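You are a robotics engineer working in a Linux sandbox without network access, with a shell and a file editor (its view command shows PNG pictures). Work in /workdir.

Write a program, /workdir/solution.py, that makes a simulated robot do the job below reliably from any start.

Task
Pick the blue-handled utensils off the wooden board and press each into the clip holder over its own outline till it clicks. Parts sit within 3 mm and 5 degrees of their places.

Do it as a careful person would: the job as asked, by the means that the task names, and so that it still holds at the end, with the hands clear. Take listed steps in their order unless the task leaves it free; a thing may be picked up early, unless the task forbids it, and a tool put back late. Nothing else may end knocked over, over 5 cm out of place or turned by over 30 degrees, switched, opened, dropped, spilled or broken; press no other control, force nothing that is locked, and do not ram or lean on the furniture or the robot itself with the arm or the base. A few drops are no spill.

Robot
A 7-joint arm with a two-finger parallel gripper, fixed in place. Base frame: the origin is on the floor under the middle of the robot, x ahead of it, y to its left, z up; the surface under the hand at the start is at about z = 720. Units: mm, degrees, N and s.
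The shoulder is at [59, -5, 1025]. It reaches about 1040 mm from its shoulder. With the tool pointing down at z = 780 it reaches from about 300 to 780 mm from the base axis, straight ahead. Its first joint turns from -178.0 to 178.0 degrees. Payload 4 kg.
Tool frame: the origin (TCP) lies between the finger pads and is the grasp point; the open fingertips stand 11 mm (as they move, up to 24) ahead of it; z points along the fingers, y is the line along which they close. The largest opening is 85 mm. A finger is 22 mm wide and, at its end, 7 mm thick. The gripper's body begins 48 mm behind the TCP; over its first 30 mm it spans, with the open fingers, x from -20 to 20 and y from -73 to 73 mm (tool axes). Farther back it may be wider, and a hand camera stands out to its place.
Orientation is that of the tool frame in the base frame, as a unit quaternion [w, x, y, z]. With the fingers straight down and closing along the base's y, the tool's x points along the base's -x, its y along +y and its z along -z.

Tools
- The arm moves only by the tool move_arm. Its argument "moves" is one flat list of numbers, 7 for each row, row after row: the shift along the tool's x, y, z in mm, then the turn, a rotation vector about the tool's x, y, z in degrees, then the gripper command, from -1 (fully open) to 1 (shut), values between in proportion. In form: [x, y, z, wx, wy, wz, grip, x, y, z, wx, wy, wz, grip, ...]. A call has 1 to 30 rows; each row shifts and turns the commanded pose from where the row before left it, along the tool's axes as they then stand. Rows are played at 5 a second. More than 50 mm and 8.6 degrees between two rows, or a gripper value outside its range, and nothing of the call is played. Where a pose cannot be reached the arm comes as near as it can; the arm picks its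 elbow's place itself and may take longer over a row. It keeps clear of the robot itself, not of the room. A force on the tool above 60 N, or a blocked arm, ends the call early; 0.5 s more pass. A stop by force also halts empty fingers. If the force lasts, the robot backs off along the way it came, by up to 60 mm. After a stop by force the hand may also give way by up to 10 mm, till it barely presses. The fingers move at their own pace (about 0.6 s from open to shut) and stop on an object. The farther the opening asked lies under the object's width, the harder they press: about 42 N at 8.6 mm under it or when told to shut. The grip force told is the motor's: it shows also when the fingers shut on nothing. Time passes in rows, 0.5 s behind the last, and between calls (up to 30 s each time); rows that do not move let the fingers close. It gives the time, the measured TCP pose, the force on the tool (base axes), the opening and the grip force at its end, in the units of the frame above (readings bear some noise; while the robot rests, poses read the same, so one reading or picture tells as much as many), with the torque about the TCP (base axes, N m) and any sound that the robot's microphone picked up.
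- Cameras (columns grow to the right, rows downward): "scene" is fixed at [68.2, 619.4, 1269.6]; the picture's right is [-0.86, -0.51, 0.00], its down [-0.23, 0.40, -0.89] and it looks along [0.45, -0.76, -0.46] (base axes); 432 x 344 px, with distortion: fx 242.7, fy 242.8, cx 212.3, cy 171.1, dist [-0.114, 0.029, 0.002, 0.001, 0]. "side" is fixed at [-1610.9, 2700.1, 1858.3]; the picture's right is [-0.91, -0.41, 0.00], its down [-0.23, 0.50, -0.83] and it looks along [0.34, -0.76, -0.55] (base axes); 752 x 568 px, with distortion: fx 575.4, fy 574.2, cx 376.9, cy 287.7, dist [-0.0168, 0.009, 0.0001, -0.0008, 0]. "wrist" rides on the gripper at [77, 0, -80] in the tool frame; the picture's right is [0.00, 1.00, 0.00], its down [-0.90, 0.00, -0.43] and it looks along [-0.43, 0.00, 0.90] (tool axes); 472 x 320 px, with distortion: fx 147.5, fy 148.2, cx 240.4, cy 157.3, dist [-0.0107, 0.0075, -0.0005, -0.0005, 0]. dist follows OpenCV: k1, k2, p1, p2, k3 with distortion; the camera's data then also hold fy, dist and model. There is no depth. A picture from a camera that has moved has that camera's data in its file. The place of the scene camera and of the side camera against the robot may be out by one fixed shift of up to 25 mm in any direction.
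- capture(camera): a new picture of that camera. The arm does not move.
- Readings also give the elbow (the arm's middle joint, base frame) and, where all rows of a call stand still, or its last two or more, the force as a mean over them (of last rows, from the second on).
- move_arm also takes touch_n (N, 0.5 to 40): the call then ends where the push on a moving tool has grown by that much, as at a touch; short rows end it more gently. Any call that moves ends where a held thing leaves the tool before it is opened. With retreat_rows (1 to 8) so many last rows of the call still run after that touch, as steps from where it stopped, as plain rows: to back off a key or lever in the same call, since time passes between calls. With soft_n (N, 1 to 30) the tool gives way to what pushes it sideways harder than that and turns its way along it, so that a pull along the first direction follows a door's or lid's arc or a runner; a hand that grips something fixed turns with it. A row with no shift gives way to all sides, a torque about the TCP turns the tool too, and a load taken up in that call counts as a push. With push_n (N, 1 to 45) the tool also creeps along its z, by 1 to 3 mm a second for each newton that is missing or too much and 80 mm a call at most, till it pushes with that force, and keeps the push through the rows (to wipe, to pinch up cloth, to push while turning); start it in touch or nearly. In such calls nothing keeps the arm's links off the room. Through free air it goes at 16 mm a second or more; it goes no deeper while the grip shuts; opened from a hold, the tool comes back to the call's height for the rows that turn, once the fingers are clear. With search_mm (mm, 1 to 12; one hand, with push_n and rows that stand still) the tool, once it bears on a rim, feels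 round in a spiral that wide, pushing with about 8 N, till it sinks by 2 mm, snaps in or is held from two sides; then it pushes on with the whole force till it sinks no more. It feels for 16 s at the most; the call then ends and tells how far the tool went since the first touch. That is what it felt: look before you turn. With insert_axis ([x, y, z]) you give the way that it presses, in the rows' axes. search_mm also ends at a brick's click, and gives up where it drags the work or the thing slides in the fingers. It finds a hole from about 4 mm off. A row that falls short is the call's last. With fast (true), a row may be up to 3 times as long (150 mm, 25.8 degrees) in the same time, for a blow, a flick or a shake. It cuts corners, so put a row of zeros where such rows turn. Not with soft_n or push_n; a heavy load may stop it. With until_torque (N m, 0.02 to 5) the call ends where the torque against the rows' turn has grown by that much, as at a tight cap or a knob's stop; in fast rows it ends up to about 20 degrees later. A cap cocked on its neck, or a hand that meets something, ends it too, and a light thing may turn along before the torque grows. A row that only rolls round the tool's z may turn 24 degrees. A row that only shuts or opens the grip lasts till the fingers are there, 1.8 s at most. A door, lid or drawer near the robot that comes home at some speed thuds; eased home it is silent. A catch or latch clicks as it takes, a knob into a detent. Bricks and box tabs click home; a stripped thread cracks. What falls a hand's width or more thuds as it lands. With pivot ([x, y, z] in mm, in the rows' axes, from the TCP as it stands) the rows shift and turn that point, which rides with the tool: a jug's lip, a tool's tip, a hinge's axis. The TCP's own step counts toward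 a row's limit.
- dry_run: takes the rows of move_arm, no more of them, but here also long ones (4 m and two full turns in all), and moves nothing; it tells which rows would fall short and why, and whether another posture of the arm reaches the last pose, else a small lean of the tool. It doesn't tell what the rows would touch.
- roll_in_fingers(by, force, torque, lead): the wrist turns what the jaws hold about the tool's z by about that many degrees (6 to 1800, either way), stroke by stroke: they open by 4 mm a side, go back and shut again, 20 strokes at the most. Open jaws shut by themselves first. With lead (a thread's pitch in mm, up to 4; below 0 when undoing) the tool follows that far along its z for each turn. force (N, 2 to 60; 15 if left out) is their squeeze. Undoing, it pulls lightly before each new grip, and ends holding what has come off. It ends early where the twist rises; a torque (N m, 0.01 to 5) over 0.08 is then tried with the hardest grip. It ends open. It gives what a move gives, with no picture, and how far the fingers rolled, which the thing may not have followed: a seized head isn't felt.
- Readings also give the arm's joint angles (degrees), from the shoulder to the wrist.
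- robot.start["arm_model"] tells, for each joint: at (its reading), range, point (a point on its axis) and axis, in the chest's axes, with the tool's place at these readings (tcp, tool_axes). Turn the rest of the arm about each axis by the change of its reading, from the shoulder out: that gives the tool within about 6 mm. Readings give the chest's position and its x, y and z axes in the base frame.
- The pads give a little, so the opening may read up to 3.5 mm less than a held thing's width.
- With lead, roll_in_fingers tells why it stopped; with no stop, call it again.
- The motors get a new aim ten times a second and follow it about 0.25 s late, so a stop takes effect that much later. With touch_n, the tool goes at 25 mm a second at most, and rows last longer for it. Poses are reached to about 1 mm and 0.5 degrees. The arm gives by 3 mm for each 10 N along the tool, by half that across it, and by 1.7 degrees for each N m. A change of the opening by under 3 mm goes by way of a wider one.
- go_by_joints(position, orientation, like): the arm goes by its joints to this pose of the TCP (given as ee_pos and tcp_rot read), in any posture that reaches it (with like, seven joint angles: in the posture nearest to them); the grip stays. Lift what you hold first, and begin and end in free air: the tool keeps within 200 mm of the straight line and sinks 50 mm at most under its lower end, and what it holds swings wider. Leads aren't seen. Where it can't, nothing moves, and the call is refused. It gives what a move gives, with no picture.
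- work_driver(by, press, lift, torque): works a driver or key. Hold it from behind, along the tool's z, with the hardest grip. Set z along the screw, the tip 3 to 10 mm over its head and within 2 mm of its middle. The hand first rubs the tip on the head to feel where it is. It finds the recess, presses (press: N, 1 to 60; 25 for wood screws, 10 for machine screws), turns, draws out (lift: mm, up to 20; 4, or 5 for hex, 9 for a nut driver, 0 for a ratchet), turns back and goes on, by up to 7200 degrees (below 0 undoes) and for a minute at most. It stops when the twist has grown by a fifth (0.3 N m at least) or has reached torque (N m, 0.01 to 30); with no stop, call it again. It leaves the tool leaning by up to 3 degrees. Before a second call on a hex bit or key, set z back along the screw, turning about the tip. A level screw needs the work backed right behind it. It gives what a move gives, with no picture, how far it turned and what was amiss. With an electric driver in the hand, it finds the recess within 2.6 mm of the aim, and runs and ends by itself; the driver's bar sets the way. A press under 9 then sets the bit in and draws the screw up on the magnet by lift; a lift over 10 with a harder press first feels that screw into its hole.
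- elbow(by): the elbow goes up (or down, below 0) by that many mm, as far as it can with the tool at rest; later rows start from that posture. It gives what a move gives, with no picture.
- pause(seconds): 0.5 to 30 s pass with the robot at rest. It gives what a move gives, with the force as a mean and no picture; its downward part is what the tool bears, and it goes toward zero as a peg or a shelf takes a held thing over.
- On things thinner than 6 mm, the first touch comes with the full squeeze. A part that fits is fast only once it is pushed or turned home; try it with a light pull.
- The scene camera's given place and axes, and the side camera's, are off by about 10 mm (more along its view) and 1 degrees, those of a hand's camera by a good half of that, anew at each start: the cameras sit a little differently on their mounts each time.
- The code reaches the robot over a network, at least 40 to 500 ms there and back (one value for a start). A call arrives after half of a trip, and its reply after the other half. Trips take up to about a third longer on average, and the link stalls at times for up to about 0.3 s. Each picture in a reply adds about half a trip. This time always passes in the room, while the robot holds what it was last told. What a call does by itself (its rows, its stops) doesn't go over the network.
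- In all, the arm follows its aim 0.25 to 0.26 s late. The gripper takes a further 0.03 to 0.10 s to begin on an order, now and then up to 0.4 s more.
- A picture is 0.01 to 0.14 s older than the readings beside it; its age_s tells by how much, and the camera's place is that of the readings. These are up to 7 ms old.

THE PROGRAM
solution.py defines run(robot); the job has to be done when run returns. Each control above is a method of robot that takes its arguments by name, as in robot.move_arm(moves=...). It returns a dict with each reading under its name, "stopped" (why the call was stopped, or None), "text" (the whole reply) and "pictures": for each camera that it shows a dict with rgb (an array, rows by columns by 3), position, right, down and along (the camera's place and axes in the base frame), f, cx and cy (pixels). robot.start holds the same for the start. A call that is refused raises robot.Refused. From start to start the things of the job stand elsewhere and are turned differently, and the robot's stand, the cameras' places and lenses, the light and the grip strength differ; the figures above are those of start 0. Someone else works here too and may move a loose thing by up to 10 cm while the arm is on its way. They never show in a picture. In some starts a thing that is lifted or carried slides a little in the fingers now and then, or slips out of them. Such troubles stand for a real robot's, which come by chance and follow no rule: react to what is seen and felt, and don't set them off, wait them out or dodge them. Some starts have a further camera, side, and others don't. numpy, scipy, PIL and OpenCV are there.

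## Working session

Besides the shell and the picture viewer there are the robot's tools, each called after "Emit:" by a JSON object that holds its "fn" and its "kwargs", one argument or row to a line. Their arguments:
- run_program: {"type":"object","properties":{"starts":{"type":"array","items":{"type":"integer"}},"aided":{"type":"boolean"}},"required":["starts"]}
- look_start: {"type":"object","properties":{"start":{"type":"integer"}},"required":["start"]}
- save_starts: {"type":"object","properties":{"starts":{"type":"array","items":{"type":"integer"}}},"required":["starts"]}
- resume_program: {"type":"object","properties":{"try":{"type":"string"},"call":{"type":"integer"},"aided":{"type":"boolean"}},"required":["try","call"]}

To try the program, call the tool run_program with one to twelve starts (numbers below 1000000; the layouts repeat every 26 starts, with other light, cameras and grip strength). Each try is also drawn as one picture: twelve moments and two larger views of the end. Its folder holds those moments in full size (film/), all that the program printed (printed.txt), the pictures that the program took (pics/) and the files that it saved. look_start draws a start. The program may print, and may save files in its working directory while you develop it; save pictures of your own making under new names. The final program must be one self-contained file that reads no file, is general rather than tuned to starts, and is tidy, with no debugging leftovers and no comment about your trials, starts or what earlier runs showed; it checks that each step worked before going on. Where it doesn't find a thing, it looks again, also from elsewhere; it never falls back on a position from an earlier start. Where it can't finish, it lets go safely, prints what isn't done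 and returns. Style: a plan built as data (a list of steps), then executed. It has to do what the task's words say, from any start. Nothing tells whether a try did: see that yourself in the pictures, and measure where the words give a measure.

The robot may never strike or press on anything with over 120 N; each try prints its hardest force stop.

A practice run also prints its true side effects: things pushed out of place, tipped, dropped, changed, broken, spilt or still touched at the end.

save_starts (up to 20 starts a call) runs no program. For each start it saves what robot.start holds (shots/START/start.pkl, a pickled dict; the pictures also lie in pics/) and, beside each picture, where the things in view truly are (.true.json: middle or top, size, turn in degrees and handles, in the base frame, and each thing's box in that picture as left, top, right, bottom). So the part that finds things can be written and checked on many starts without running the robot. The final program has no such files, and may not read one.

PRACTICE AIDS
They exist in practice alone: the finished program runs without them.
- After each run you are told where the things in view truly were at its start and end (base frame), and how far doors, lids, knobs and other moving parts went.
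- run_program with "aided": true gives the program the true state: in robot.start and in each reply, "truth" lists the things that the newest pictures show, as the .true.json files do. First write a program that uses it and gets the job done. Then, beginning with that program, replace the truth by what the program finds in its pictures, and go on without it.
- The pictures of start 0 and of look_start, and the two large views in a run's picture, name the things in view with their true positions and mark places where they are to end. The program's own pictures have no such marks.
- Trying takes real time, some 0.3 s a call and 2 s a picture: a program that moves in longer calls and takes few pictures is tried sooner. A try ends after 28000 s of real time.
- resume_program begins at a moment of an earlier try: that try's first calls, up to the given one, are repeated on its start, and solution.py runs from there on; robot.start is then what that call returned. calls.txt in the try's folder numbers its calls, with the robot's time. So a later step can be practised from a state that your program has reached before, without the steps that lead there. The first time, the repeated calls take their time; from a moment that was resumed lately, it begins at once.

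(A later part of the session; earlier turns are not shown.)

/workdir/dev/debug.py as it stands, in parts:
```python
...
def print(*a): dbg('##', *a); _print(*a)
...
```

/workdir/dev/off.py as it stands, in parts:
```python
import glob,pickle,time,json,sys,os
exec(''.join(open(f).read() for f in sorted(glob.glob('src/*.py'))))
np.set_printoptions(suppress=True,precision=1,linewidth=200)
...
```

```bash
cd /workdir && awk '/inspect meat/{f=1} f' runs/032_start55/dbg.txt | grep -v "stop: None" | cut -c1-190
```

```text
[137] inspect meat mallet True (-34,-214,6 h171 p-4 r180) 2s
   grasp [ 0.   0.  16.5 -0.  -0.   0. ] 36 0s
[144] held [  -1.     0.   -16.  -179.9   -0.     6.1] share 1.11 w 22.2 err [ 2.  -0.2 -0.6] [44.0, 208.0, 28.0] 4
[144] turn over False (-35,-216,47 h171 p-0 r-180) 0s
   [147] stop: stopped in row 8: the force on the tool changed by as much a  [584.3 235.  762.5] F [ 0.7 -0.4 -1.9] M [-0.1, -0.03, -0.01] w 22.2 
[150] set down (-41,235,70 h90 p7 r180) 0s
[155] inspect meat mallet True (-41,241,4 h90 p1 r180) 1s
   grasp [-44.5   0.   12.6  -0.  -44.   -0. ] 36 0s
   [161] stop: stopped in row 14: the force on the tool changed by as much   [582.1 190.9 756.1] F [-0.1  0.4  0.7] M [-0.02, 0.03, -0.02] w 36.2 
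[164] held [  22.1    0.   -39.8 -167.9   -0.    64.9] share 0.97 w 21.9 err [-0.1  0.5 -2.3] [44.0, 208.0, 28.0] 2
   [167] stop: stopped in row 10: the force on the tool changed by as much   [648.4 253.8 917.9] F [ 0.4 -0.1 -0.5] M [0.01, -0.02, 0.05] w 21.9 
   [169] stop: stopped in row 12: the force on the tool changed by as much   [552.1 347.6 761. ] F [-1.3  0.   0.2] M [-0.1, -0.23, 0.02] w 21.9 
[172] turn over True (-73,352,69 h135 p0 r-180) 2s
[177] inspect meat mallet True (-50,330,5 h-45 p1 r-0) 1s
PREPARED meat mallet 178
[198] survey {'mallet': '(-52,332,3 h-45 p2 r0)'} walls ['(35,-382,-19 h-90 p0 r0)'] board (35,90,-7 h-0 p0 r0) [173.2 408. ] 10s
[203] inspect meat mallet True (-50,331,5 h-45 p2 r0) 1s
   grasp [ 0.   0.  16.5 -0.  -0.   0. ] 36 0s
[211] held [ -2.3   0.  -17.2   0.   -1.3  -0. ] share 0.93 w 21.9 err [-0.9  0.5 -0.4] [44.0, 208.0, 28.0] 178
[213] held [ -2.4   0.  -17.    0.   -1.1  -0. ] share 1.03 w 21.9 err [-0.9  0.8 -0.6] [44.0, 208.0, 28.0] 179
[235] held [ -2.4   0.  -15.5  -0.    0.2   0. ] share 1.0 w 21.8 err [ 0.1  0.2 -1.2] [44.0, 208.0, 28.0] 178
[256] pressed False [  1.1   0.8   0.1 159.1  -0.2   1.7] F [-3.3  0.4 22.1]
[256] turn over False (-57,-115,39 h0 p1 r159) 0s
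   [258] stop: stopped in row 10: the force on the tool changed by as much   [606.1 237.9 756.6] F [-0.2  0.9 -0.1] M [-0.11, 0.03, -0.06] w 21.8 
[261] set down (-19,241,63 h90 p3 r180) 0s
[266] inspect meat mallet True (-19,243,4 h90 p1 r180) 1s
   grasp [-44.5   0.   12.5  -0.  -44.   -0. ] 36 0s
[274] held [  21.5    0.   -38.8 -167.8   -0.    65. ] share 0.99 w 21.9 err [-0.1 -0.1 -1.9] [44.0, 208.0, 28.0] 178
   [277] stop: stopped in row 10: the force on the tool changed by as much   [670.  252.5 917.4] F [ 0.1 -0.2  0.6] M [0.01, 0.0, 0.01] w 21.9 
   [279] stop: stopped in row 13: the force on the tool changed by as much   [574.8 348.8 760.8] F [-0.7 -0.4  1.1] M [0.16, 0.11, -0.02] w 21.9 
[282] turn over True (-50,353,68 h135 p0 r-180) 2s
[287] inspect meat mallet True (-28,330,5 h-45 p1 r0) 2s
   grasp [-0.  -0.  16.5 -0.  -0.   0. ] 36 0s
[296] held [ -1.6   0.  -17.2   0.   -1.   -0. ] share 0.95 w 21.9 err [-0.7 -0.  -0.4] [44.0, 208.0, 28.0] 2
   [297] stop: stopped in row 7: the held thing left the tool; the commande  [592.3 201.6 839.2] F [ 2.4 -4.9 -0.4] M [0.46, 0.27, -0.02] w 0.2 
## seat the meat mallet: the arm stopped on its way (stopped in row 7: the held thing left the tool; the commanded pose is now the measured one)
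[312] holder again [624.2  -4.9 739. ] -0.1 mount [ 2.  -1.  -7.3 -0.7  0.1  0.4]
[329] survey {'mallet': '(-34,337,4 h-44 p2 r0)'} walls ['(35,-382,-19 h-90 p0 r0)'] board (36,89,-7 h-0 p0 r0) [174. 408.] 7s
[334] inspect meat mallet True (-33,336,6 h-44 p2 r0) 2s
   grasp [-0.   0.  16.5 -0.   0.  -0. ] 36 0s
## seat the meat mallet: the handle is not between the fingers
[357] holder again [624.1  -4.9 739. ] -0.0 mount [ 2.  -1.  -7.3 -0.7  0.1  0.4]
[378] survey {'mallet': '(-35,337,3 h-44 p2 r-0)'} walls ['(36,-378,-19 h-90 p0 r0)'] board (36,90,-7 h-0 p0 r0) [174. 408.] 10s
[383] inspect meat mallet True (-34,337,4 h-44 p2 r-0) 1s
   grasp [-0.   0.  16.5 -0.   0.   0. ] 36 0s
[392] held [ -0.3   0.  -15.5  -0.   -1.3  -0. ] share 1.03 w 21.8 err [ 0.   0.2 -0.3] [44.0, 208.0, 28.0] 2
[394] held [  0.5   0.  -14.1  -0.   10.    0. ] share 0.98 w 21.8 err [-0.2 -0.1 -1.1] [44.0, 208.0, 28.0] 10
[402] pressed True [ 0.1  0.7  0.7 -0.1 -0.1  0. ] F [-1.   0.6  6.2]
[405] sits meat mallet True
[410] sits basting brush True
[410] sits meat mallet True
[410] sits portion scoop True
[410] sits lemon reamer True
[410] sits whisk True
```

```bash
cd /workdir && cat > dev/join.py <<'E'
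import glob,re
parts=[open(f).read().strip('\n') for f in sorted(glob.glob('src/*.py'))]
s='\n\n\n'.join(parts)+'\n'
s=re.sub(r'\n{4,}','\n\n\n',s)
open('solution.py','w').write(s)
E
cat > dev/build.sh <<'E'
cd /workdir; python3 dev/join.py
if [ "$1" != final ]; then cat dev/debug.py >> solution.py; if [ -n "$1" ]; then cat dev/$1.py >> solution.py; fi; fi
python3 -c "import solution" && wc -l solution.py
E
sh dev/build.sh final; awk 'length>120{print FILENAME": "FNR}' solution.py; python3 - <<'E'
import re,ast
s=open('/workdir/solution.py').read()
t=ast.parse(s)
names=set()
for n in ast.walk(t):
    if isinstance(n,(ast.FunctionDef,ast.ClassDef)): names.add(n.name)
    if isinstance(n,ast.Name) and isinstance(n.ctx,ast.Store): names.add(n.id)
    if isinstance(n,ast.alias): names.add(n.asname or n.name)
    if isinstance(n,ast.Attribute) and isinstance(n.ctx,ast.Store): names.add(n.attr)
print([n for n in names if len(re.findall(r'\b'+n+r'\b',s))<2])
E
cp -r src tmp/src_033; sh dev/build.sh
```

```text
1342 solution.py
[]
1412 solution.py
```

Emit:
{"fn": "run_program", "kwargs": {
  "starts": [78,80,82,86,91,93,94,95,96,97,98,99]
}}

```text
start 78: the program ran to its end; ended at 384 s after 229 calls; force stops 0; side effects: none; picture: runs/033_start78/film.png
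truly, at the start (base frame, mm): blue-handled portion scoop middle [615.0, 328.0, 741.0], turned -87.0 degrees; blue-handled basting brush middle [620.0, 404.0, 740.0], turned 88.0 degrees; blue-handled whisk middle [846.0, 154.0, 741.0], turned -93.0 degrees; blue-handled lemon reamer middle [609.0, -338.0, 749.0], turned -87.0 degrees; blue-handled meat mallet middle [625.0, -263.0, 744.0], turned 92.0 degrees; utensil clip holder middle [625.0, -55.0, 750.0], turned -90.0 degrees
truly, at the end (base frame, mm): blue-handled portion scoop middle [612.0, 65.0, 758.0], turned -90.0 degrees; blue-handled basting brush middle [617.0, 5.0, 764.0], turned -90.0 degrees; blue-handled whisk middle [627.0, -55.0, 764.0], turned -90.0 degrees; blue-handled lemon reamer middle [605.0, -115.0, 764.0], turned -90.0 degrees; blue-handled meat mallet middle [617.0, -175.0, 764.0], turned -90.0 degrees; utensil clip holder middle [625.0, -55.0, 750.0], turned -90.0 degrees; long wooden board middle [660.0, 35.0, 726.0], turned -90.0 degrees; dessert fork middle [802.0, -10.0, 742.0], turned 93.0 degrees; soup spoon middle [795.0, -260.0, 738.0], turned 84.0 degrees; red-handled portion scoop middle [795.0, 310.0, 741.0], turned 4.0 degrees
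seat the basting brush: the handle does not show between the fingers
All five utensils sit in their clips.

start 80: the program ran to its end; ended at 1480 s after 831 calls; force stops 0; side effects: none; picture: runs/033_start80/film.png
truly, at the start (base frame, mm): blue-handled portion scoop middle [615.0, 278.0, 741.0], turned -87.0 degrees; blue-handled basting brush middle [620.0, 354.0, 740.0], turned 88.0 degrees; blue-handled whisk middle [631.0, 202.0, 747.0], turned 93.0 degrees; blue-handled lemon reamer middle [594.0, -442.0, 737.0], turned 93.0 degrees; blue-handled meat mallet middle [625.0, -313.0, 744.0], turned 92.0 degrees; small end plug middle [533.0, 459.0, 735.0], turned 0.0 degrees; rinse nozzle middle [579.0, 459.0, 735.0], turned 0.0 degrees; rinse nozzle middle [625.0, 459.0, 735.0], turned 0.0 degrees; rinse nozzle block middle [579.0, 485.0, 726.0], turned -90.0 degrees; rinse nozzle middle [533.0, 511.0, 735.0], turned 0.0 degrees; red-handled portion scoop middle [795.0, 260.0, 741.0], turned 4.0 degrees; small end plug middle [579.0, 511.0, 735.0], turned 0.0 degrees; long wooden board middle [660.0, -15.0, 726.0], turned -90.0 degrees; rinse nozzle middle [625.0, 511.0, 735.0], turned 0.0 degrees; brass thumb nut middle [715.0, 450.0, 729.0], turned 0.0 degrees; utensil clip holder middle [625.0, -105.0, 750.0], turned -90.0 degrees
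truly, at the end (base frame, mm): blue-handled portion scoop middle [611.0, 15.0, 758.0], turned -91.0 degrees; blue-handled basting brush middle [615.0, -45.0, 764.0], turned -91.0 degrees; blue-handled whisk middle [624.0, -105.0, 764.0], turned -90.0 degrees; blue-handled lemon reamer middle [602.0, -165.0, 764.0], turned -91.0 degrees; blue-handled meat mallet middle [613.0, -225.0, 764.0], turned -90.0 degrees; utensil clip holder middle [623.0, -105.0, 750.0], turned -91.0 degrees; long wooden board middle [660.0, -15.0, 726.0], turned -90.0 degrees; dessert fork middle [802.0, -60.0, 742.0], turned 93.0 degrees; soup spoon middle [795.0, -310.0, 738.0], turned 84.0 degrees; red-handled portion scoop middle [795.0, 260.0, 741.0], turned 4.0 degrees
seat the basting brush: the arm stopped on its way (stopped in row 8: the held thing left the tool; the commanded pose is now the measured one)
seat the basting brush: it has been moved
seat the basting brush: the arm stopped on its way (stopped in row 10: the held thing left the tool; the commanded pose is now the measured one)
seat the portion scoop: the arm stopped on its way (stopped in row 11: the held thing left the tool; the commanded pose is now the measured one)
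seat the lemon reamer: the arm stopped on its way (stopped in row 7: the held thing left the tool; the commanded pose is now the measured one)
seat the lemon reamer: it did not click
seat the lemon reamer: its clip is not where it was
All five utensils sit in their clips.

start 82: the program ran to its end; ended at 415 s after 199 calls; force stops 0; side effects: none; picture: runs/033_start82/film.png
truly, at the start (base frame, mm): blue-handled portion scoop middle [615.0, 428.0, 741.0], turned -87.0 degrees; blue-handled basting brush middle [620.0, 504.0, 740.0], turned 88.0 degrees; blue-handled whisk middle [631.0, 352.0, 747.0], turned 93.0 degrees; blue-handled lemon reamer middle [658.0, -313.0, 737.0], turned -89.0 degrees; blue-handled meat mallet middle [625.0, -163.0, 744.0], turned 92.0 degrees; long wooden board middle [660.0, 135.0, 726.0], turned -90.0 degrees; utensil clip holder middle [625.0, 45.0, 750.0], turned -90.0 degrees; red-handled portion scoop middle [795.0, 410.0, 741.0], turned 4.0 degrees; dessert fork middle [802.0, 90.0, 742.0], turned 93.0 degrees; small end plug middle [533.0, 609.0, 735.0], turned 0.0 degrees
truly, at the end (base frame, mm): blue-handled portion scoop middle [612.0, 165.0, 758.0], turned -90.0 degrees; blue-handled basting brush middle [617.0, 105.0, 764.0], turned -90.0 degrees; blue-handled whisk middle [627.0, 45.0, 764.0], turned -90.0 degrees; blue-handled lemon reamer middle [605.0, -15.0, 764.0], turned -90.0 degrees; blue-handled meat mallet middle [617.0, -75.0, 764.0], turned -90.0 degrees; utensil clip holder middle [625.0, 45.0, 750.0], turned -90.0 degrees; long wooden board middle [660.0, 135.0, 726.0], turned -90.0 degrees; dessert fork middle [802.0, 90.0, 742.0], turned 93.0 degrees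; soup spoon middle [795.0, -160.0, 738.0], turned 84.0 degrees; red-handled portion scoop middle [795.0, 410.0, 741.0], turned 4.0 degrees
All five utensils sit in their clips.

start 86: the program ran to its end; ended at 382 s after 225 calls; force stops 0; side effects: none; picture: runs/033_start86/film.png
truly, at the start (base frame, mm): blue-handled portion scoop middle [615.0, 328.0, 741.0], turned -87.0 degrees; blue-handled basting brush middle [620.0, 404.0, 740.0], turned 88.0 degrees; blue-handled whisk middle [631.0, 252.0, 747.0], turned 93.0 degrees; blue-handled lemon reamer middle [586.0, -390.0, 741.0], turned 105.0 degrees; blue-handled meat mallet middle [625.0, -263.0, 744.0], turned 92.0 degrees; small end plug middle [533.0, 509.0, 735.0], turned 0.0 degrees; rinse nozzle middle [579.0, 509.0, 735.0], turned 0.0 degrees; rinse nozzle middle [533.0, 561.0, 735.0], turned 0.0 degrees; rinse nozzle middle [625.0, 509.0, 735.0], turned 0.0 degrees; rinse nozzle block middle [579.0, 535.0, 726.0], turned -90.0 degrees; small end plug middle [579.0, 561.0, 735.0], turned 0.0 degrees; long wooden board middle [660.0, 35.0, 726.0], turned -90.0 degrees
truly, at the end (base frame, mm): blue-handled portion scoop middle [612.0, 65.0, 758.0], turned -90.0 degrees; blue-handled basting brush middle [617.0, 5.0, 764.0], turned -90.0 degrees; blue-handled whisk middle [626.0, -55.0, 764.0], turned -90.0 degrees; blue-handled lemon reamer middle [605.0, -115.0, 764.0], turned -90.0 degrees; blue-handled meat mallet middle [617.0, -175.0, 764.0], turned -90.0 degrees; utensil clip holder middle [625.0, -55.0, 750.0], turned -90.0 degrees; long wooden board middle [660.0, 35.0, 726.0], turned -90.0 degrees; dessert fork middle [802.0, -10.0, 742.0],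 turned 93.0 degrees; soup spoon middle [795.0, -260.0, 738.0], turned 84.0 degrees; red-handled portion scoop middle [795.0, 310.0, 741.0], turned 4.0 degrees
All five utensils sit in their clips.

start 91: the program ran to its end; ended at 386 s after 220 calls; force stops 0; side effects: none; picture: runs/033_start91/film.png
truly, at the start (base frame, mm): blue-handled portion scoop middle [627.0, -146.0, 735.0], turned 3.0 degrees; blue-handled basting brush middle [598.0, -467.0, 740.0], turned 51.0 degrees; blue-handled whisk middle [624.0, -338.0, 747.0], turned 48.0 degrees; blue-handled lemon reamer middle [141.0, -755.0, 741.0], turned 61.0 degrees; blue-handled meat mallet middle [256.0, -699.0, 744.0], turned 47.0 degrees; long wooden board middle [492.0, -512.0, 726.0], turned -135.0 degrees; utensil clip holder middle [403.0, -551.0, 750.0], turned -135.0 degrees
truly, at the end (base frame, mm): blue-handled portion scoop middle [479.0, -458.0, 758.0], turned -135.0 degrees; blue-handled basting brush middle [440.0, -503.0, 764.0], turned -135.0 degrees; blue-handled whisk middle [405.0, -552.0, 764.0], turned -135.0 degrees; blue-handled lemon reamer middle [346.0, -580.0, 764.0], turned -135.0 degrees; blue-handled meat mallet middle [313.0, -630.0, 764.0], turned -135.0 degrees; utensil clip holder middle [403.0, -551.0, 750.0], turned -135.0 degrees; long wooden board middle [492.0, -512.0, 726.0], turned -135.0 degrees; dessert fork middle [560.0, -645.0, 742.0], turned 48.0 degrees; soup spoon middle [379.0, -817.0, 738.0], turned 39.0 degrees; red-handled portion scoop middle [781.0, -414.0, 741.0], turned -41.0 degrees
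All five utensils sit in their clips.

start 93: the program ran to its end; ended at 796 s after 387 calls; force stops 0; side effects: none; picture: runs/033_start93/film.png
truly, at the start (base frame, mm): blue-handled portion scoop middle [665.0, 278.0, 741.0], turned -87.0 degrees; blue-handled basting brush middle [655.0, 360.0, 740.0], turned 91.0 degrees; blue-handled whisk middle [681.0, 202.0, 747.0], turned 93.0 degrees; blue-handled lemon reamer middle [645.0, -444.0, 737.0], turned -91.0 degrees; blue-handled meat mallet middle [675.0, -313.0, 744.0], turned 92.0 degrees; utensil clip holder middle [675.0, -105.0, 750.0], turned -90.0 degrees
truly, at the end (base frame, mm): blue-handled portion scoop middle [662.0, 15.0, 758.0], turned -90.0 degrees; blue-handled basting brush middle [667.0, -45.0, 764.0], turned -90.0 degrees; blue-handled whisk middle [677.0, -105.0, 764.0], turned -90.0 degrees; blue-handled lemon reamer middle [655.0, -165.0, 764.0], turned -90.0 degrees; blue-handled meat mallet middle [667.0, -225.0, 764.0], turned -90.0 degrees; utensil clip holder middle [675.0, -105.0, 750.0], turned -90.0 degrees; long wooden board middle [710.0, -15.0, 726.0], turned -90.0 degrees; dessert fork middle [852.0, -60.0, 742.0], turned 93.0 degrees; soup spoon middle [845.0, -310.0, 738.0], turned 84.0 degrees; red-handled portion scoop middle [845.0, 260.0, 741.0], turned 4.0 degrees
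seat the lemon reamer: the fingers met something beside the handle
seat the lemon reamer: the fingers met something beside the handle
seat the lemon reamer: the fingers met something beside the handle
seat the lemon reamer: the arm stopped on its way (stopped in row 7: the held thing left the tool; the commanded pose is now the measured one)
All five utensils sit in their clips.

start 94: the program ran to its end; ended at 297 s after 176 calls; force stops 0; side effects: none; picture: runs/033_start94/film.png
truly, at the start (base frame, mm): blue-handled portion scoop middle [665.0, 328.0, 741.0], turned -87.0 degrees; blue-handled basting brush middle [670.0, 404.0, 740.0], turned 88.0 degrees; blue-handled whisk middle [681.0, 252.0, 747.0], turned 93.0 degrees; blue-handled lemon reamer middle [659.0, -338.0, 749.0], turned -87.0 degrees; blue-handled meat mallet middle [675.0, -263.0, 744.0], turned 92.0 degrees; utensil clip holder middle [675.0, -55.0, 750.0], turned -90.0 degrees; long wooden board middle [710.0, 35.0, 726.0], turned -90.0 degrees; soup spoon middle [845.0, -260.0, 738.0], turned 84.0 degrees; dessert fork middle [852.0, -10.0, 742.0], turned 93.0 degrees
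truly, at the end (base frame, mm): blue-handled portion scoop middle [662.0, 65.0, 758.0], turned -90.0 degrees; blue-handled basting brush middle [667.0, 5.0, 764.0], turned -90.0 degrees; blue-handled whisk middle [677.0, -55.0, 764.0], turned -90.0 degrees; blue-handled lemon reamer middle [655.0, -115.0, 764.0], turned -90.0 degrees; blue-handled meat mallet middle [667.0, -175.0, 764.0], turned -90.0 degrees; utensil clip holder middle [675.0, -55.0, 750.0], turned -90.0 degrees; long wooden board middle [710.0, 35.0, 726.0], turned -90.0 degrees; dessert fork middle [852.0, -10.0, 742.0], turned 93.0 degrees; soup spoon middle [845.0, -260.0, 738.0], turned 84.0 degrees; red-handled portion scoop middle [845.0, 310.0, 741.0], turned 4.0 degrees
All five utensils sit in their clips.

start 95: the program ran to its end; ended at 344 s after 184 calls; force stops 0; side effects: none; picture: runs/033_start95/film.png
truly, at the start (base frame, mm): blue-handled portion scoop middle [665.0, 228.0, 741.0], turned -87.0 degrees; blue-handled basting brush middle [670.0, 304.0, 740.0], turned 88.0 degrees; blue-handled whisk middle [681.0, 152.0, 747.0], turned 93.0 degrees; blue-handled lemon reamer middle [659.0, -438.0, 749.0], turned -87.0 degrees; blue-handled meat mallet middle [675.0, -363.0, 744.0], turned 92.0 degrees; utensil clip holder middle [675.0, -155.0, 750.0], turned -90.0 degrees; long wooden board middle [710.0, -65.0, 726.0], turned -90.0 degrees; dessert fork middle [852.0, -110.0, 742.0], turned 93.0 degrees
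truly, at the end (base frame, mm): blue-handled portion scoop middle [662.0, -35.0, 758.0], turned -90.0 degrees; blue-handled basting brush middle [667.0, -95.0, 764.0], turned -90.0 degrees; blue-handled whisk middle [677.0, -155.0, 764.0], turned -90.0 degrees; blue-handled lemon reamer middle [655.0, -215.0, 764.0], turned -90.0 degrees; blue-handled meat mallet middle [667.0, -275.0, 764.0], turned -90.0 degrees; utensil clip holder middle [675.0, -155.0, 750.0], turned -90.0 degrees; long wooden board middle [710.0, -65.0, 726.0], turned -90.0 degrees; dessert fork middle [852.0, -110.0, 742.0], turned 93.0 degrees; soup spoon middle [845.0, -360.0, 738.0], turned 84.0 degrees; red-handled portion scoop middle [845.0, 210.0, 741.0], turned 4.0 degrees
All five utensils sit in their clips.

start 96: the program ran to its end; ended at 634 s after 350 calls; force stops 0; side effects: none; picture: runs/033_start96/film.png
truly, at the start (base frame, mm): blue-handled portion scoop middle [615.0, 328.0, 741.0], turned -87.0 degrees; blue-handled basting brush middle [620.0, 404.0, 740.0], turned 88.0 degrees; blue-handled whisk middle [631.0, 252.0, 747.0], turned 93.0 degrees; blue-handled lemon reamer middle [609.0, -338.0, 749.0], turned -87.0 degrees; blue-handled meat mallet middle [625.0, -263.0, 744.0], turned 92.0 degrees; utensil clip holder middle [625.0, -55.0, 750.0], turned -90.0 degrees; long wooden board middle [660.0, 35.0, 726.0], turned -90.0 degrees; soup spoon middle [795.0, -260.0, 738.0], turned 84.0 degrees; dessert fork middle [802.0, -10.0, 742.0], turned 93.0 degrees
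truly, at the end (base frame, mm): blue-handled portion scoop middle [612.0, 65.0, 758.0], turned -90.0 degrees; blue-handled basting brush middle [617.0, 5.0, 764.0], turned -90.0 degrees; blue-handled whisk middle [627.0, -55.0, 764.0], turned -90.0 degrees; blue-handled lemon reamer middle [605.0, -115.0, 764.0], turned -90.0 degrees; blue-handled meat mallet middle [617.0, -175.0, 764.0], turned -90.0 degrees; utensil clip holder middle [625.0, -55.0, 750.0], turned -90.0 degrees; long wooden board middle [660.0, 35.0, 726.0], turned -90.0 degrees; dessert fork middle [802.0, -10.0, 742.0], turned 93.0 degrees; soup spoon middle [795.0, -260.0, 738.0], turned 84.0 degrees; red-handled portion scoop middle [795.0, 310.0, 741.0], turned 4.0 degrees
seat the lemon reamer: the handle is not between the fingers
seat the lemon reamer: the handle is not between the fingers
seat the meat mallet: the handle is not between the fingers
All five utensils sit in their clips.

start 97: the program ran to its end; ended at 367 s after 188 calls; force stops 0; side effects: none; picture: runs/033_start97/film.png
truly, at the start (base frame, mm): blue-handled portion scoop middle [665.0, 278.0, 741.0], turned -87.0 degrees; blue-handled basting brush middle [670.0, 354.0, 740.0], turned 88.0 degrees; blue-handled whisk middle [681.0, 202.0, 747.0], turned 93.0 degrees; blue-handled lemon reamer middle [659.0, -388.0, 749.0], turned -87.0 degrees; blue-handled meat mallet middle [675.0, -313.0, 744.0], turned 92.0 degrees; utensil clip holder middle [675.0, -105.0, 750.0], turned -90.0 degrees; long wooden board middle [710.0, -15.0, 726.0], turned -90.0 degrees
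truly, at the end (base frame, mm): blue-handled portion scoop middle [662.0, 15.0, 758.0], turned -90.0 degrees; blue-handled basting brush middle [667.0, -45.0, 764.0], turned -90.0 degrees; blue-handled whisk middle [677.0, -105.0, 764.0], turned -90.0 degrees; blue-handled lemon reamer middle [655.0, -165.0, 764.0], turned -90.0 degrees; blue-handled meat mallet middle [667.0, -225.0, 764.0], turned -90.0 degrees; utensil clip holder middle [675.0, -105.0, 750.0], turned -90.0 degrees; long wooden board middle [710.0, -15.0, 726.0], turned -90.0 degrees; dessert fork middle [852.0, -60.0, 742.0], turned 93.0 degrees; soup spoon middle [845.0, -310.0, 738.0], turned 84.0 degrees; red-handled portion scoop middle [845.0, 260.0, 741.0], turned 4.0 degrees
All five utensils sit in their clips.

start 98: the program ran to its end; ended at 344 s after 202 calls; force stops 0; side effects: none; picture: runs/033_start98/film.png
truly, at the start (base frame, mm): blue-handled portion scoop middle [665.0, 328.0, 741.0], turned -87.0 degrees; blue-handled basting brush middle [670.0, 404.0, 740.0], turned 88.0 degrees; blue-handled whisk middle [681.0, 252.0, 747.0], turned 93.0 degrees; blue-handled lemon reamer middle [659.0, -338.0, 749.0], turned -87.0 degrees; blue-handled meat mallet middle [675.0, -263.0, 744.0], turned 92.0 degrees; utensil clip holder middle [675.0, -55.0, 750.0], turned -90.0 degrees; long wooden board middle [710.0, 35.0, 726.0], turned -90.0 degrees; soup spoon middle [845.0, -260.0, 738.0], turned 84.0 degrees
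truly, at the end (base frame, mm): blue-handled portion scoop middle [662.0, 65.0, 758.0], turned -90.0 degrees; blue-handled basting brush middle [667.0, 5.0, 764.0], turned -90.0 degrees; blue-handled whisk middle [677.0, -55.0, 764.0], turned -90.0 degrees; blue-handled lemon reamer middle [655.0, -115.0, 764.0], turned -90.0 degrees; blue-handled meat mallet middle [667.0, -175.0, 764.0], turned -90.0 degrees; utensil clip holder middle [675.0, -55.0, 750.0], turned -90.0 degrees; long wooden board middle [710.0, 35.0, 726.0], turned -90.0 degrees; dessert fork middle [852.0, -10.0, 742.0], turned 93.0 degrees; soup spoon middle [845.0, -260.0, 738.0], turned 84.0 degrees; red-handled portion scoop middle [845.0, 310.0, 741.0], turned 4.0 degrees
All five utensils sit in their clips.

start 99: the program ran to its end; ended at 306 s after 179 calls; force stops 0; side effects: none; picture: runs/033_start99/film.png
truly, at the start (base frame, mm): blue-handled portion scoop middle [665.0, 228.0, 741.0], turned -87.0 degrees; blue-handled basting brush middle [670.0, 304.0, 740.0], turned 88.0 degrees; blue-handled whisk middle [681.0, 152.0, 747.0], turned 93.0 degrees; blue-handled lemon reamer middle [659.0, -438.0, 749.0], turned -87.0 degrees; blue-handled meat mallet middle [675.0, -363.0, 744.0], turned 92.0 degrees; utensil clip holder middle [675.0, -155.0, 750.0], turned -90.0 degrees
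truly, at the end (base frame, mm): blue-handled portion scoop middle [662.0, -35.0, 758.0], turned -90.0 degrees; blue-handled basting brush middle [667.0, -95.0, 764.0], turned -90.0 degrees; blue-handled whisk middle [677.0, -155.0, 764.0], turned -90.0 degrees; blue-handled lemon reamer middle [655.0, -215.0, 764.0], turned -90.0 degrees; blue-handled meat mallet middle [667.0, -275.0, 764.0], turned -90.0 degrees; utensil clip holder middle [675.0, -155.0, 750.0], turned -90.0 degrees; long wooden board middle [710.0, -65.0, 726.0], turned -90.0 degrees; dessert fork middle [852.0, -110.0, 742.0], turned 93.0 degrees; red-handled portion scoop middle [845.0, 210.0, 741.0], turned 4.0 degrees
All five utensils sit in their clips.
```

```bash
cd /workdir; for r in runs/033_*/; do echo $r $(tail -1 $r/dbg.txt); done; grep -v "stop: None" runs/033_start80/dbg.txt | cut -c1-175
```

```text
runs/033_start78/ calls 229 time 383.8 cpu 69 max J3 47.1 elbow-wall 245
runs/033_start80/ calls 831 time 1479.9 cpu 199 max J3 65.6 elbow-wall 238
runs/033_start82/ calls 199 time 414.9 cpu 56 max J3 50.6 elbow-wall 279
runs/033_start86/ calls 225 time 382.3 cpu 52 max J3 54.3 elbow-wall 301
runs/033_start91/ calls 220 time 386.3 cpu 56 max J3 52.2 elbow-wall 339
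runs/033_start93/ calls 387 time 796.1 cpu 109 max J3 53.8 elbow-wall 292
runs/033_start94/ calls 176 time 296.5 cpu 51 max J3 44.2 elbow-wall 248
runs/033_start95/ calls 184 time 344.4 cpu 44 max J3 41.0 elbow-wall 289
runs/033_start96/ calls 350 time 633.8 cpu 89 max J3 52.6 elbow-wall 239
runs/033_start97/ calls 188 time 366.7 cpu 45 max J3 44.1 elbow-wall 270
runs/033_start98/ calls 202 time 343.9 cpu 51 max J3 40.2 elbow-wall 241
runs/033_start99/ calls 179 time 305.9 cpu 46 max J3 40.5 elbow-wall 291
[14] holder [ 624.4 -105.1  739.4] 0.2 mount [-4.   4.8 -8.2 -0.  -0.   0.3] board (35,75,-7 h-0 p0 r0) [174.8 394.5] 8s
[31] survey {'mallet': '(51,-206,4 h-178 p1 r0)', 'reamer': '(7,-334,-4 h-176 p3 r-0)', 'whisk': '(67,310,4 h-177 p3 r0)', 'brush': '(48,459,-0 h177 p-2 r-0)', 'scoop': '(-56,
[36] inspect whisk True (67,310,5 h-177 p3 r0) 3s
   grasp [ 0.   0.  16.5 -0.   0.  -0. ] 36 0s
[45] held [  0.3   0.  -17.1  -0.   -1.   -0. ] share 0.95 w 22.1 
[48] held [ -1.6   0.  -17.9  -0.   -2.8  -0. ] share 0.97 w 22.1 
[58] pressed True [-0.   0.4 -0.3 -0.1  0.5 -0. ] F [-0.4 -1.   9.1]
[61] sits whisk True
[67] inspect basting brush True (46,457,3 h178 p-1 r0) 2s
   grasp [ 0.   0.  16.5 -0.  -0.   0. ] 36 0s
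[76] held [ -0.7   0.  -17.4   0.    1.8   0. ] share 0.94 w 22.3 
   [77] stop: stopped in row 8: the held thing left the tool; the commande  [631.7 212.7 839.5] F [ 0.9 -0.3 -0.2] M [0.04, 0.04, 0.0] w 0.0 
## seat the basting brush: the arm stopped on its way (stopped in row 8: the held thing left the tool; the commanded pose is now the measured one)
[94] holder again [ 624.5 -105.2  739.4] 0.1 mount [-4.   4.8 -8.2 -0.  -0.   0.3]
[115] survey {'mallet': '(52,-206,4 h-178 p2 r-0)', 'reamer': '(7,-334,-4 h-176 p4 r0)', 'brush': '(43,454,-3 h179 p1 r-90)', 'scoop': '(-57,381,5 h3 p4 r-0)'} walls ['(34,-38
[121] inspect basting brush True (42,450,2 h178 p-1 r0) 2s
   grasp [ 0.   0.  16.5 -0.   0.  -0. ] 36 0s
## seat the basting brush: it has been moved
[144] holder again [ 624.6 -105.2  739.4] 0.1 mount [-4.   4.8 -8.2 -0.  -0.   0.3]
[161] survey {'mallet': '(51,-206,4 h-178 p1 r-0)', 'reamer': '(7,-333,-4 h-176 p4 r-0)', 'brush': '(75,431,1 h178 p-2 r0)', 'scoop': '(-56,381,5 h3 p5 r-0)'} walls ['(35,-383
[167] inspect basting brush True (74,431,3 h178 p-1 r-0) 2s
   grasp [-29.7   0.   17.   -0.    8.    0. ] 36 1s
[175] held [ 31.2   0.  -15.6  -0.   -6.5  -0. ] share 0.99 w 21.8 
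   [178] stop: stopped in row 9: the force on the tool changed by as much a  [574.8 196.5 761.2] F [-0.6 -0.3  0. ] M [-0.03, 0.06, 0.01] w 21.8 
[181] set down (-46,302,68 h0 p-4 r-180) 0s
[186] inspect basting brush True (-19,302,3 h0 p-1 r0) 2s
   grasp [ 0.   0.  16.5 -0.  -0.   0. ] 36 0s
[194] held [ -0.1   0.  -19.2   0.    1.2   0. ] share 0.97 w 22.0 
   [195] stop: stopped in row 10: the held thing left the tool; the command thud [566.  -47.  823.7] F [-0.1  1.  -0.7] M [-0.01, -0.01, -0.01] w 0.0 
## seat the basting brush: the arm stopped on its way (stopped in row 10: the held thing left the tool; the commanded pose is now the measured one)
[210] holder again [ 624.4 -105.1  739.4] 0.1 mount [-4.   4.8 -8.2 -0.  -0.   0.3]
[231] survey {'mallet': '(52,-205,4 h-178 p2 r0)', 'reamer': '(8,-334,-5 h-176 p5 r-0)', 'brush': '(-34,209,2 h-0 p-0 r-0)', 'scoop': '(-57,381,5 h3 p5 r-0)'} walls ['(35,-382
[236] inspect basting brush True (-33,209,2 h-0 p-1 r0) 3s
   grasp [-0.   0.  16.5 -0.   0.   0. ] 36 0s
[244] held [  0.7   0.  -16.5   0.    1.2   0. ] share 1.04 w 21.9 
[246] held [  1.1   0.  -16.    0.    3.1   0. ] share 0.87 w 21.9 
[255] pressed True [ 1.  -0.2 -0.6  0.3 -0.5  0. ] F [-1.3 -1.2  9.5]
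[258] sits basting brush True
[263] inspect portion scoop True (-56,381,5 h3 p3 r-0) 2s
   grasp [ 0.   0.  16.5 -0.  -0.   0. ] 36 0s
[272] held [ -0.2   0.  -19.    0.   -2.8  -0. ] share 1.01 w 22.2 
   [273] stop: stopped in row 11: the held thing left the tool; the command  [566.3  15.4 809.4] F [ 0.4 -0.3 -0.3] M [0.02, 0.03, 0.0] w 0.0 
## seat the portion scoop: the arm stopped on its way (stopped in row 11: the held thing left the tool; the commanded pose is now the measured one)
[288] holder again [ 624.5 -105.1  739.4] 0.2 mount [-4.   4.8 -8.2 -0.  -0.   0.3]
[305] survey {'mallet': '(51,-206,4 h-178 p0 r0)', 'reamer': '(7,-333,-3 h-176 p3 r0)', 'scoop': '(-60,215,5 h0 p3 r0)'} walls ['(34,-384,-19 h-90 p0 r0)'] board (36,88,-7 h-0
[310] inspect portion scoop True (-61,216,4 h-0 p3 r-0) 1s
   grasp [ 0.   0.  16.5 -0.   0.   0. ] 36 0s
[318] held [ -0.5   0.  -16.7  -0.   -3.   -0. ] share 1.0 w 22.1 
[320] held [ -1.1   0.  -17.7   0.   -2.3  -0. ] share 0.97 w 22.1 
[330] pressed True [-0.1 -0.8 -1.   0.2  0.2 -0. ] F [-2.2 -0.5 10. ]
[333] sits portion scoop True
[339] inspect lemon reamer True (7,-334,-5 h-175 p3 r-0) 4s
   grasp [32.  -7.9 24.4 12.  -0.   0. ] 29 1s
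[347] held [-32.4   0.6 -25.6 -12.3  -4.    0.6] share 0.5 w 22.6 
   [348] stop: stopped in row 7: the held thing left the tool; the commande  [ 602.4 -273.6  838.7] F [0.6 2.5 0.5] M [-0.22, 0.21, -0.03] w 0.0 
## seat the lemon reamer: the arm stopped on its way (stopped in row 7: the held thing left the tool; the commanded pose is now the measured one)
[365] holder again [ 624.6 -105.1  739.4] 0.1 mount [-4.   4.8 -8.2 -0.  -0.   0.3]
[386] survey {'mallet': '(52,-206,4 h-178 p2 r0)', 'reamer': '(38,-353,-3 h-174 p8 r0)'} walls ['(34,-383,-19 h-90 p0 r0)'] board (35,90,-7 h-0 p0 r0) [174. 408.] 15s
[392] inspect lemon reamer True (34,-351,1 h-172 p3 r-90) 4s
   grasp [ 12.6  -6.7  15.6  24.  -12.   -0. ] 36 2s
[401] held [-18.    0.9 -14.7 -89.8   7.1   6.7] share 0.88 w 17.3 
   [404] stop: stopped in row 6: the force on the tool changed by as much a  [643.6 181.7 765. ] F [ 0.  -0.7  0.5] M [-0.02, 0.0, 0.0] w 16.8 
[407] set down (10,250,54 h-8 p8 r-124) 0s
[412] inspect lemon reamer True (-1,309,4 h3 p3 r0) 1s
   grasp [ 0.   0.  16.5 -0.   0.   0. ] 36 0s
[421] held [  2.    0.  -13.6   0.   -7.9  -0. ] share 0.75 w 23.1 
[423] held [  1.1   0.  -13.5  -0.   -4.1  -0. ] share 0.69 w 23.1 
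[446] held [ 1.   0.  -6.9 -0.  -7.2 -0. ] share 0.65 w 22.8 
   [462] stop: stopped in row 3: the held thing left the tool; the commande  [ 565.  -166.4  768.8] F [-1.2  1.3  0.7] M [-0.39, 0.13, -0.13] w 22.3 
   [463] stop: stopped in row 5: the force on the tool changed by as much a  [ 564.8 -164.1  767.6] F [-0.7  0.2  0.7] M [0.01, 0.03, 0.05] w 22.7 
   [464] stop: stopped in row 4: the force on the tool changed by as much a  [ 564.8 -164.1  767.6] F [-0.8 -0.1  0.3] M [0.02, -0.02, 0.04] w 22.7 
   [465] stop: stopped in row 3: the force on the tool changed by as much a  [ 564.7 -163.8  767.9] F [-0.6 -0.4  1. ] M [-0.02, 0.05, 0.01] w 22.7 
   [466] stop: stopped in row 2: the force on the tool changed by as much a  [ 565.1 -162.4  768.6] F [-1.4 -0.6  1.1] M [0.01, 0.03, 0.01] w 22.4 
[466] pressed False [  0.6   1.2  -1.9 161.9  -0.4   1.4] F [-1.4 -0.6  1.1]
[466] turn over False (-60,-57,29 h-2 p-6 r162) 0s
   [468] stop: stopped in row 7: the force on the tool changed by as much a  [545.4 136.  756.7] F [-0.4  0.1  0.1] M [-0.04, 0.04, -0.02] w 22.4 
[471] set down (-79,245,65 h90 p-4 r180) 0s
[477] inspect meat mallet True (50,-207,4 h-178 p1 r0) 1s
   grasp [-0.   0.  16.5 -0.  -0.   0. ] 36 0s
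[486] held [  0.2   0.  -17.7   0.   -0.   -0. ] share 1.0 w 22.0 
[489] held [ -1.9   0.  -17.7  -0.   -1.   -0. ] share 0.97 w 22.0 
[496] pressed True [-2.2  1.5  0.4 -0.   0.5 -0.4] F [-2.7  2.2  6.7]
[499] sits meat mallet True
[504] sits meat mallet True
[504] sits portion scoop True
[504] sits whisk True
[504] sits basting brush True
[521] survey {'reamer': '(-75,238,7 h87 p5 r180)'} walls ['(34,-384,-19 h-90 p0 r0)'] board (36,88,-7 h-0 p0 r0) [174. 408.] 7s
[526] inspect lemon reamer True (-76,238,6 h87 p2 r180) 1s
   grasp [-43.8   0.   11.   -0.  -44.   -0. ] 36 0s
[535] held [  25.     0.   -36.4 -168.6   -0.    63. ] share 0.88 w 23.4 
   [538] stop: stopped in row 10: the force on the tool changed by as much   [639.5 141.6 893. ] F [-1.  -0.2  0. ] M [-0.02, -0.05, 0.05] w 23.4 
   [540] stop: stopped in row 10: the force on the tool changed by as much   [556.6 226.5 766.6] F [ 0.4 -0.6  1.3] M [-0.06, -0.01, 0.04] w 23.0 
[543] turn over True (-67,331,72 h135 p0 r180) 1s
[548] inspect lemon reamer True (-51,318,6 h-45 p3 r-0) 1s
   grasp [ 0.   0.  16.5 -0.  -0.   0. ] 36 0s
[557] held [  0.8   0.  -14.8   0.   -4.8  -0. ] share 0.79 w 23.0 
[559] held [  1.3   0.  -13.8  -0.   -3.   -0. ] share 0.64 w 23.0 
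[571] held [  1.9   0.  -12.4  -0.   -2.8  -0. ] share 0.67 w 22.6 
[583] held [  1.5   0.  -11.6  -0.   -5.7  -0. ] share 0.66 w 22.6 
   [586] stop: stopped in row 6: the force on the tool changed by as much a  [ 564.4 -165.5  784.2] F [-0.4 -0.4  0.3] M [0.01, -0.01, 0.01] w 22.6 
## seat the lemon reamer: it did not click
   [588] stop: stopped in row 4: the force on the tool changed by as much a  [585.8 167.4 770.6] F [ 0.8 -0.5 -1.1] M [-0.07, 0.02, -0.03] w 22.6 
[591] set down (-36,240,65 h4 p-1 r-135) 0s
[606] holder again [ 622.7 -105.1  739.4] -0.3 mount [-4.   4.8 -8.2 -0.  -0.   0.3]
[627] survey {'reamer': '(-45,289,6 h8 p4 r-0)'} walls ['(39,-380,-19 h-90 p0 r0)'] board (36,89,-7 h0 p0 r0) [174. 408.] 9s
[632] inspect lemon reamer True (-45,289,7 h8 p4 r-0) 1s
   grasp [ 0.  -0.  16.5 -0.   0.  -0. ] 36 0s
[641] held [ -1.    0.  -18.4  -0.   -3.4  -0. ] share 1.02 w 22.5 
[643] held [ -1.    0.  -18.   -0.   -3.5  -0. ] share 0.92 w 22.5 
[667] held [ -1.7   0.  -13.2   0.   -6.9  -0. ] share 0.84 w 21.6 
## seat the lemon reamer: its clip is not where it was
   [682] stop: stopped in row 10: the force on the tool changed by as much   [ 567.8 -324.3  757.7] F [-0.6 -0.3 -1. ] M [-0.01, 0.03, 0.01] w 21.6 
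[685] set down (-50,-220,64 h0 p-4 r180) 0s
[698] holder again [ 622.6 -105.1  739.4] -0.3 mount [-4.   4.8 -8.2 -0.  -0.   0.3]
[715] survey {'reamer': '(-56,-220,7 h-0 p4 r-0)'} walls ['(39,-384,-19 h-90 p0 r0)'] board (37,89,-7 h0 p0 r0) [174.  408.8] 7s
[720] inspect lemon reamer True (-55,-219,7 h-0 p5 r-0) 1s
   grasp [ 0.   0.  16.5 -0.  -0.   0. ] 36 0s
[728] held [  0.8   0.  -15.6   0.   -5.3  -0. ] share 0.95 w 22.0 
[730] held [  0.    0.  -16.   -0.   -4.7  -0. ] share 0.98 w 22.0 
[752] held [ -0.6   0.  -12.6  -0.   -3.3  -0. ] share 0.98 w 22.0 
[772] pressed False [  0.7  -0.5  -2.5 159.1  -0.1   1.6] F [-1.9 -0.7 17.6]
[772] turn over False (-58,-57,34 h-1 p-2 r159) 0s
   [774] stop: stopped in row 10: the force on the tool changed by as much   [565.4 135.5 756.5] F [-0.5  0.  -0.6] M [-0.07, -0.02, -0.02] w 22.2 
[777] set down (-59,241,63 h91 p-0 r180) 0s
[782] inspect lemon reamer True (-60,240,7 h91 p4 r180) 1s
   grasp [-43.7   0.    9.9  -0.  -44.   -0. ] 36 0s
[790] held [  22.1    0.   -35.9 -171.6   -0.    54.5] share 0.99 w 22.1 
   [793] stop: stopped in row 12: the force on the tool changed by as much   [638.2 144.6 884.6] F [ 0.3  0.7 -0.5] M [-0.02, -0.03, 0.02] w 22.1 
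   [795] stop: stopped in row 10: the force on the tool changed by as much   [555.5 227.  763. ] F [0.1 0.  0.9] M [0.0, -0.03, 0.04] w 22.1 
[798] turn over True (-69,332,69 h135 p0 r180) 2s
[803] inspect lemon reamer True (-50,313,8 h-45 p6 r-0) 2s
   grasp [ 0.   0.  16.5 -0.   0.  -0. ] 36 0s
[812] held [ -0.5   0.  -16.4   0.   -4.3  -0. ] share 1.06 w 22.2 
[814] held [  0.3   0.  -15.4  -0.   -1.1  -0. ] share 0.93 w 22.2 
[822] pressed True [-0.1  0.6  0.5  0.1 -0.1 -0.1] F [-1.5  0.9  6.3]
[825] sits lemon reamer True
[830] sits meat mallet True
[830] sits whisk True
[830] sits basting brush True
[830] sits lemon reamer True
[830] sits portion scoop True
## All five utensils sit in their clips.
calls 831 time 1479.9 cpu 199 max J3 65.6 elbow-wall 238
```

```bash
cd /workdir && awk '/inspect lemon/{f=1} f' runs/033_start93/dbg.txt | grep -v "stop: None" | cut -c1-175 | head -48; echo; grep -B6 -A8 "does not show" runs/033_start78/dbg.txt | cut -c1-175
```

```text
[126] inspect lemon reamer True (-70,-338,-6 h-1 p4 r-0) 3s
   grasp [  0.    1.8  17.2 -16.    0.   -0. ] 29 1s
   [132] stop: stopped in row 12: the force on the tool changed by as much   [ 605.3 -439.6  758.2] F [0.6 0.2 0.1] M [-0.01, -0.03, 0.01] w 28.5 
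## seat the lemon reamer: the fingers met something beside the handle
[147] holder again [ 674.2 -104.5  738.6] 0.2 mount [-5.8 -3.2  9.9  0.2  0.3 -0. ]
[168] survey {'mallet': '(52,-206,4 h-178 p2 r-0)', 'reamer': '(-70,-338,-4 h-1 p5 r0)'} walls ['(33,-379,-19 h-90 p0 r0)'] board (35,89,-7 h-0 p0 r0) [174.  408.8] 13s
[173] inspect lemon reamer True (-70,-338,-6 h-1 p5 r0) 3s
   grasp [ 30.7   3.   19.6 -20.   -4.   -0. ] 29 1s
   [179] stop: stopped in row 12: the force on the tool changed by as much   [ 636.6 -435.9  761.4] F [ 1.  -0.1 -0.1] M [0.05, 0.02, -0.01] w 29.7 
## seat the lemon reamer: the fingers met something beside the handle
[194] holder again [ 674.2 -104.4  738.6] 0.2 mount [-5.8 -3.2  9.9  0.2  0.3 -0. ]
[211] survey {'mallet': '(51,-206,4 h-178 p1 r0)', 'reamer': '(-69,-338,-4 h-1 p5 r-0)'} walls ['(36,-384,-19 h-90 p0 r0)'] board (37,89,-7 h-0 p0 r0) [174.  408.8] 11s
[216] inspect lemon reamer True (-70,-338,-6 h-1 p4 r-0) 2s
   grasp [ 31.9   1.7  19.2 -16.    0.   -0. ] 29 1s
   [222] stop: stopped in row 12: the force on the tool changed by as much   [ 636.5 -439.   759.8] F [-0.4  0.   0.6] M [0.0, 0.01, -0.01] w 29.3 
## seat the lemon reamer: the fingers met something beside the handle
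[237] holder again [ 674.2 -104.5  738.6] 0.2 mount [-5.8 -3.2  9.9  0.2  0.3 -0. ]
[258] survey {'mallet': '(52,-206,5 h-178 p2 r0)', 'reamer': '(-70,-338,-5 h-1 p5 r-0)'} walls ['(34,-383,-19 h-90 p0 r0)'] board (35,89,-7 h-0 p0 r0) [174.  408.8] 10s
[263] inspect lemon reamer True (-70,-339,-7 h-1 p4 r-0) 2s
   grasp [ 30.7   1.7  19.  -16.   -4.   -0. ] 29 1s
   [268] stop: stopped in row 12: the force on the tool changed by as much   [ 636.9 -440.4  756. ] F [-0.3 -0.2  1.4] M [-0.01, 0.02, 0.01] w 28.9 
[271] held [-37.4   1.4 -23.2  15.8  -1.8   0.7] share 0.94 w 23.6 
   [273] stop: stopped in row 8: the force on the tool changed by as much a  [671.1 121.  771.2] F [0.  0.6 0.1] M [-0.02, -0.06, 0.0] w 23.0 
[276] set down (-3,238,76 h-1 p1 r164) 0s
[281] inspect lemon reamer True (-36,220,7 h-1 p5 r0) 1s
   grasp [ 0.   0.  16.5 -0.   0.   0. ] 36 0s
[290] held [ -1.4   0.  -18.7   0.   -5.7  -0. ] share 0.99 w 22.1 
   [291] stop: stopped in row 7: the held thing left the tool; the commande  [629.2 -22.4 838.2] F [-0.2 -4.4 -0.8] M [0.4, -0.01, -0.02] w 0.0 
## seat the lemon reamer: the arm stopped on its way (stopped in row 7: the held thing left the tool; the commanded pose is now the measured one)
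[306] holder again [ 674.2 -104.5  738.6] 0.2 mount [-5.8 -3.2  9.9  0.2  0.3 -0. ]
[323] survey {'mallet': '(51,-206,4 h-178 p1 r0)', 'reamer': '(-48,228,6 h-4 p5 r0)'} walls ['(34,-383,-19 h-90 p0 r0)'] board (36,89,-7 h-0 p0 r0) [174. 408.] 9s
[328] inspect lemon reamer True (-48,228,7 h-4 p5 r0) 1s
   grasp [-0.   0.  16.5 -0.  -0.   0. ] 36 0s
[337] held [ -0.3   0.  -20.3  -0.   -4.9  -0. ] share 1.05 w 22.0 
[339] held [ -0.4   0.  -20.7  -0.   -4.8  -0. ] share 0.95 w 22.0 
[350] pressed True [-0.6  0.3 -0.2 -0.3  0.2  0.3] F [-2.   1.8  6.3]
[353] sits lemon reamer True
[358] inspect meat mallet True (50,-207,4 h-178 p1 r0) 2s
   grasp [ 1.2 -1.2 16.4  4.   4.   0. ] 36 0s
[366] held [  0.3   0.  -16.5  -0.   -4.9  -0. ] share 0.93 w 22.3 
[369] held [ -4.    0.  -17.3   0.   -5.4  -0. ] share 0.86 w 22.3 
[378] pressed True [-1.2  0.9 -0.2  0.1  0.   0.1] F [-1.7  1.7  6.8]
[381] sits meat mallet True
[386] sits basting brush True
[386] sits whisk True
[386] sits lemon reamer True
[386] sits portion scoop True
[386] sits meat mallet True

   [53] stop: None snap [549.4 -54.8 780.6] F [-1.8 -0.8  2.4] M [0.03, 0.11, 0.04] w 22.0 
   [54] stop: None  [549.4 -54.8 780.6] F [-2.3 -0.7  6.4] M [0.07, 0.15, 0.02] w 22.0 
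[54] pressed True [ 0.5 -0.2  0.7  0.   0.2 -0.1] F [-2.3 -1.6  6.6]
[57] sits whisk True
[63] inspect basting brush True (45,457,2 h178 p-2 r0) 3s
   grasp [32.   0.  15.7 -0.   0.   0. ] 36 0s
## seat the basting brush: the handle does not show between the fingers
   [74] stop: stopped in row 8: the force on the tool changed by as much a  [637.7 246.5 762.4] F [-0.7 -0.1 -0.1] M [0.0, 0.1, 0.0] w 21.9 
[77] set down (9,302,70 h1 p5 r180) 0s
[90] holder again [624.9 -54.5 738.7] -0.0 mount [ 6.   9.1 -9.2  0.5 -0.1 -0.3]
[111] survey {'mallet': '(52,-205,4 h-178 p2 r0)', 'reamer': '(-55,-285,7 h3 p5 r0)', 'brush': '(-20,301,2 h1 p0 r0)', 'scoop': '(-57,380,5 h3 p5 r-0)'} walls ['(36,-382,-19 h
[116] inspect basting brush True (-19,302,2 h1 p-1 r-0) 3s
   grasp [ 0.  -0.  16.5 -0.  -0.   0. ] 36 0s
[124] held [ -0.1   0.  -16.8   0.    1.2   0. ] share 0.98 w 22.0 
[126] held [  0.1   0.  -17.    0.   -0.3  -0. ] share 1.06 w 22.0 
```

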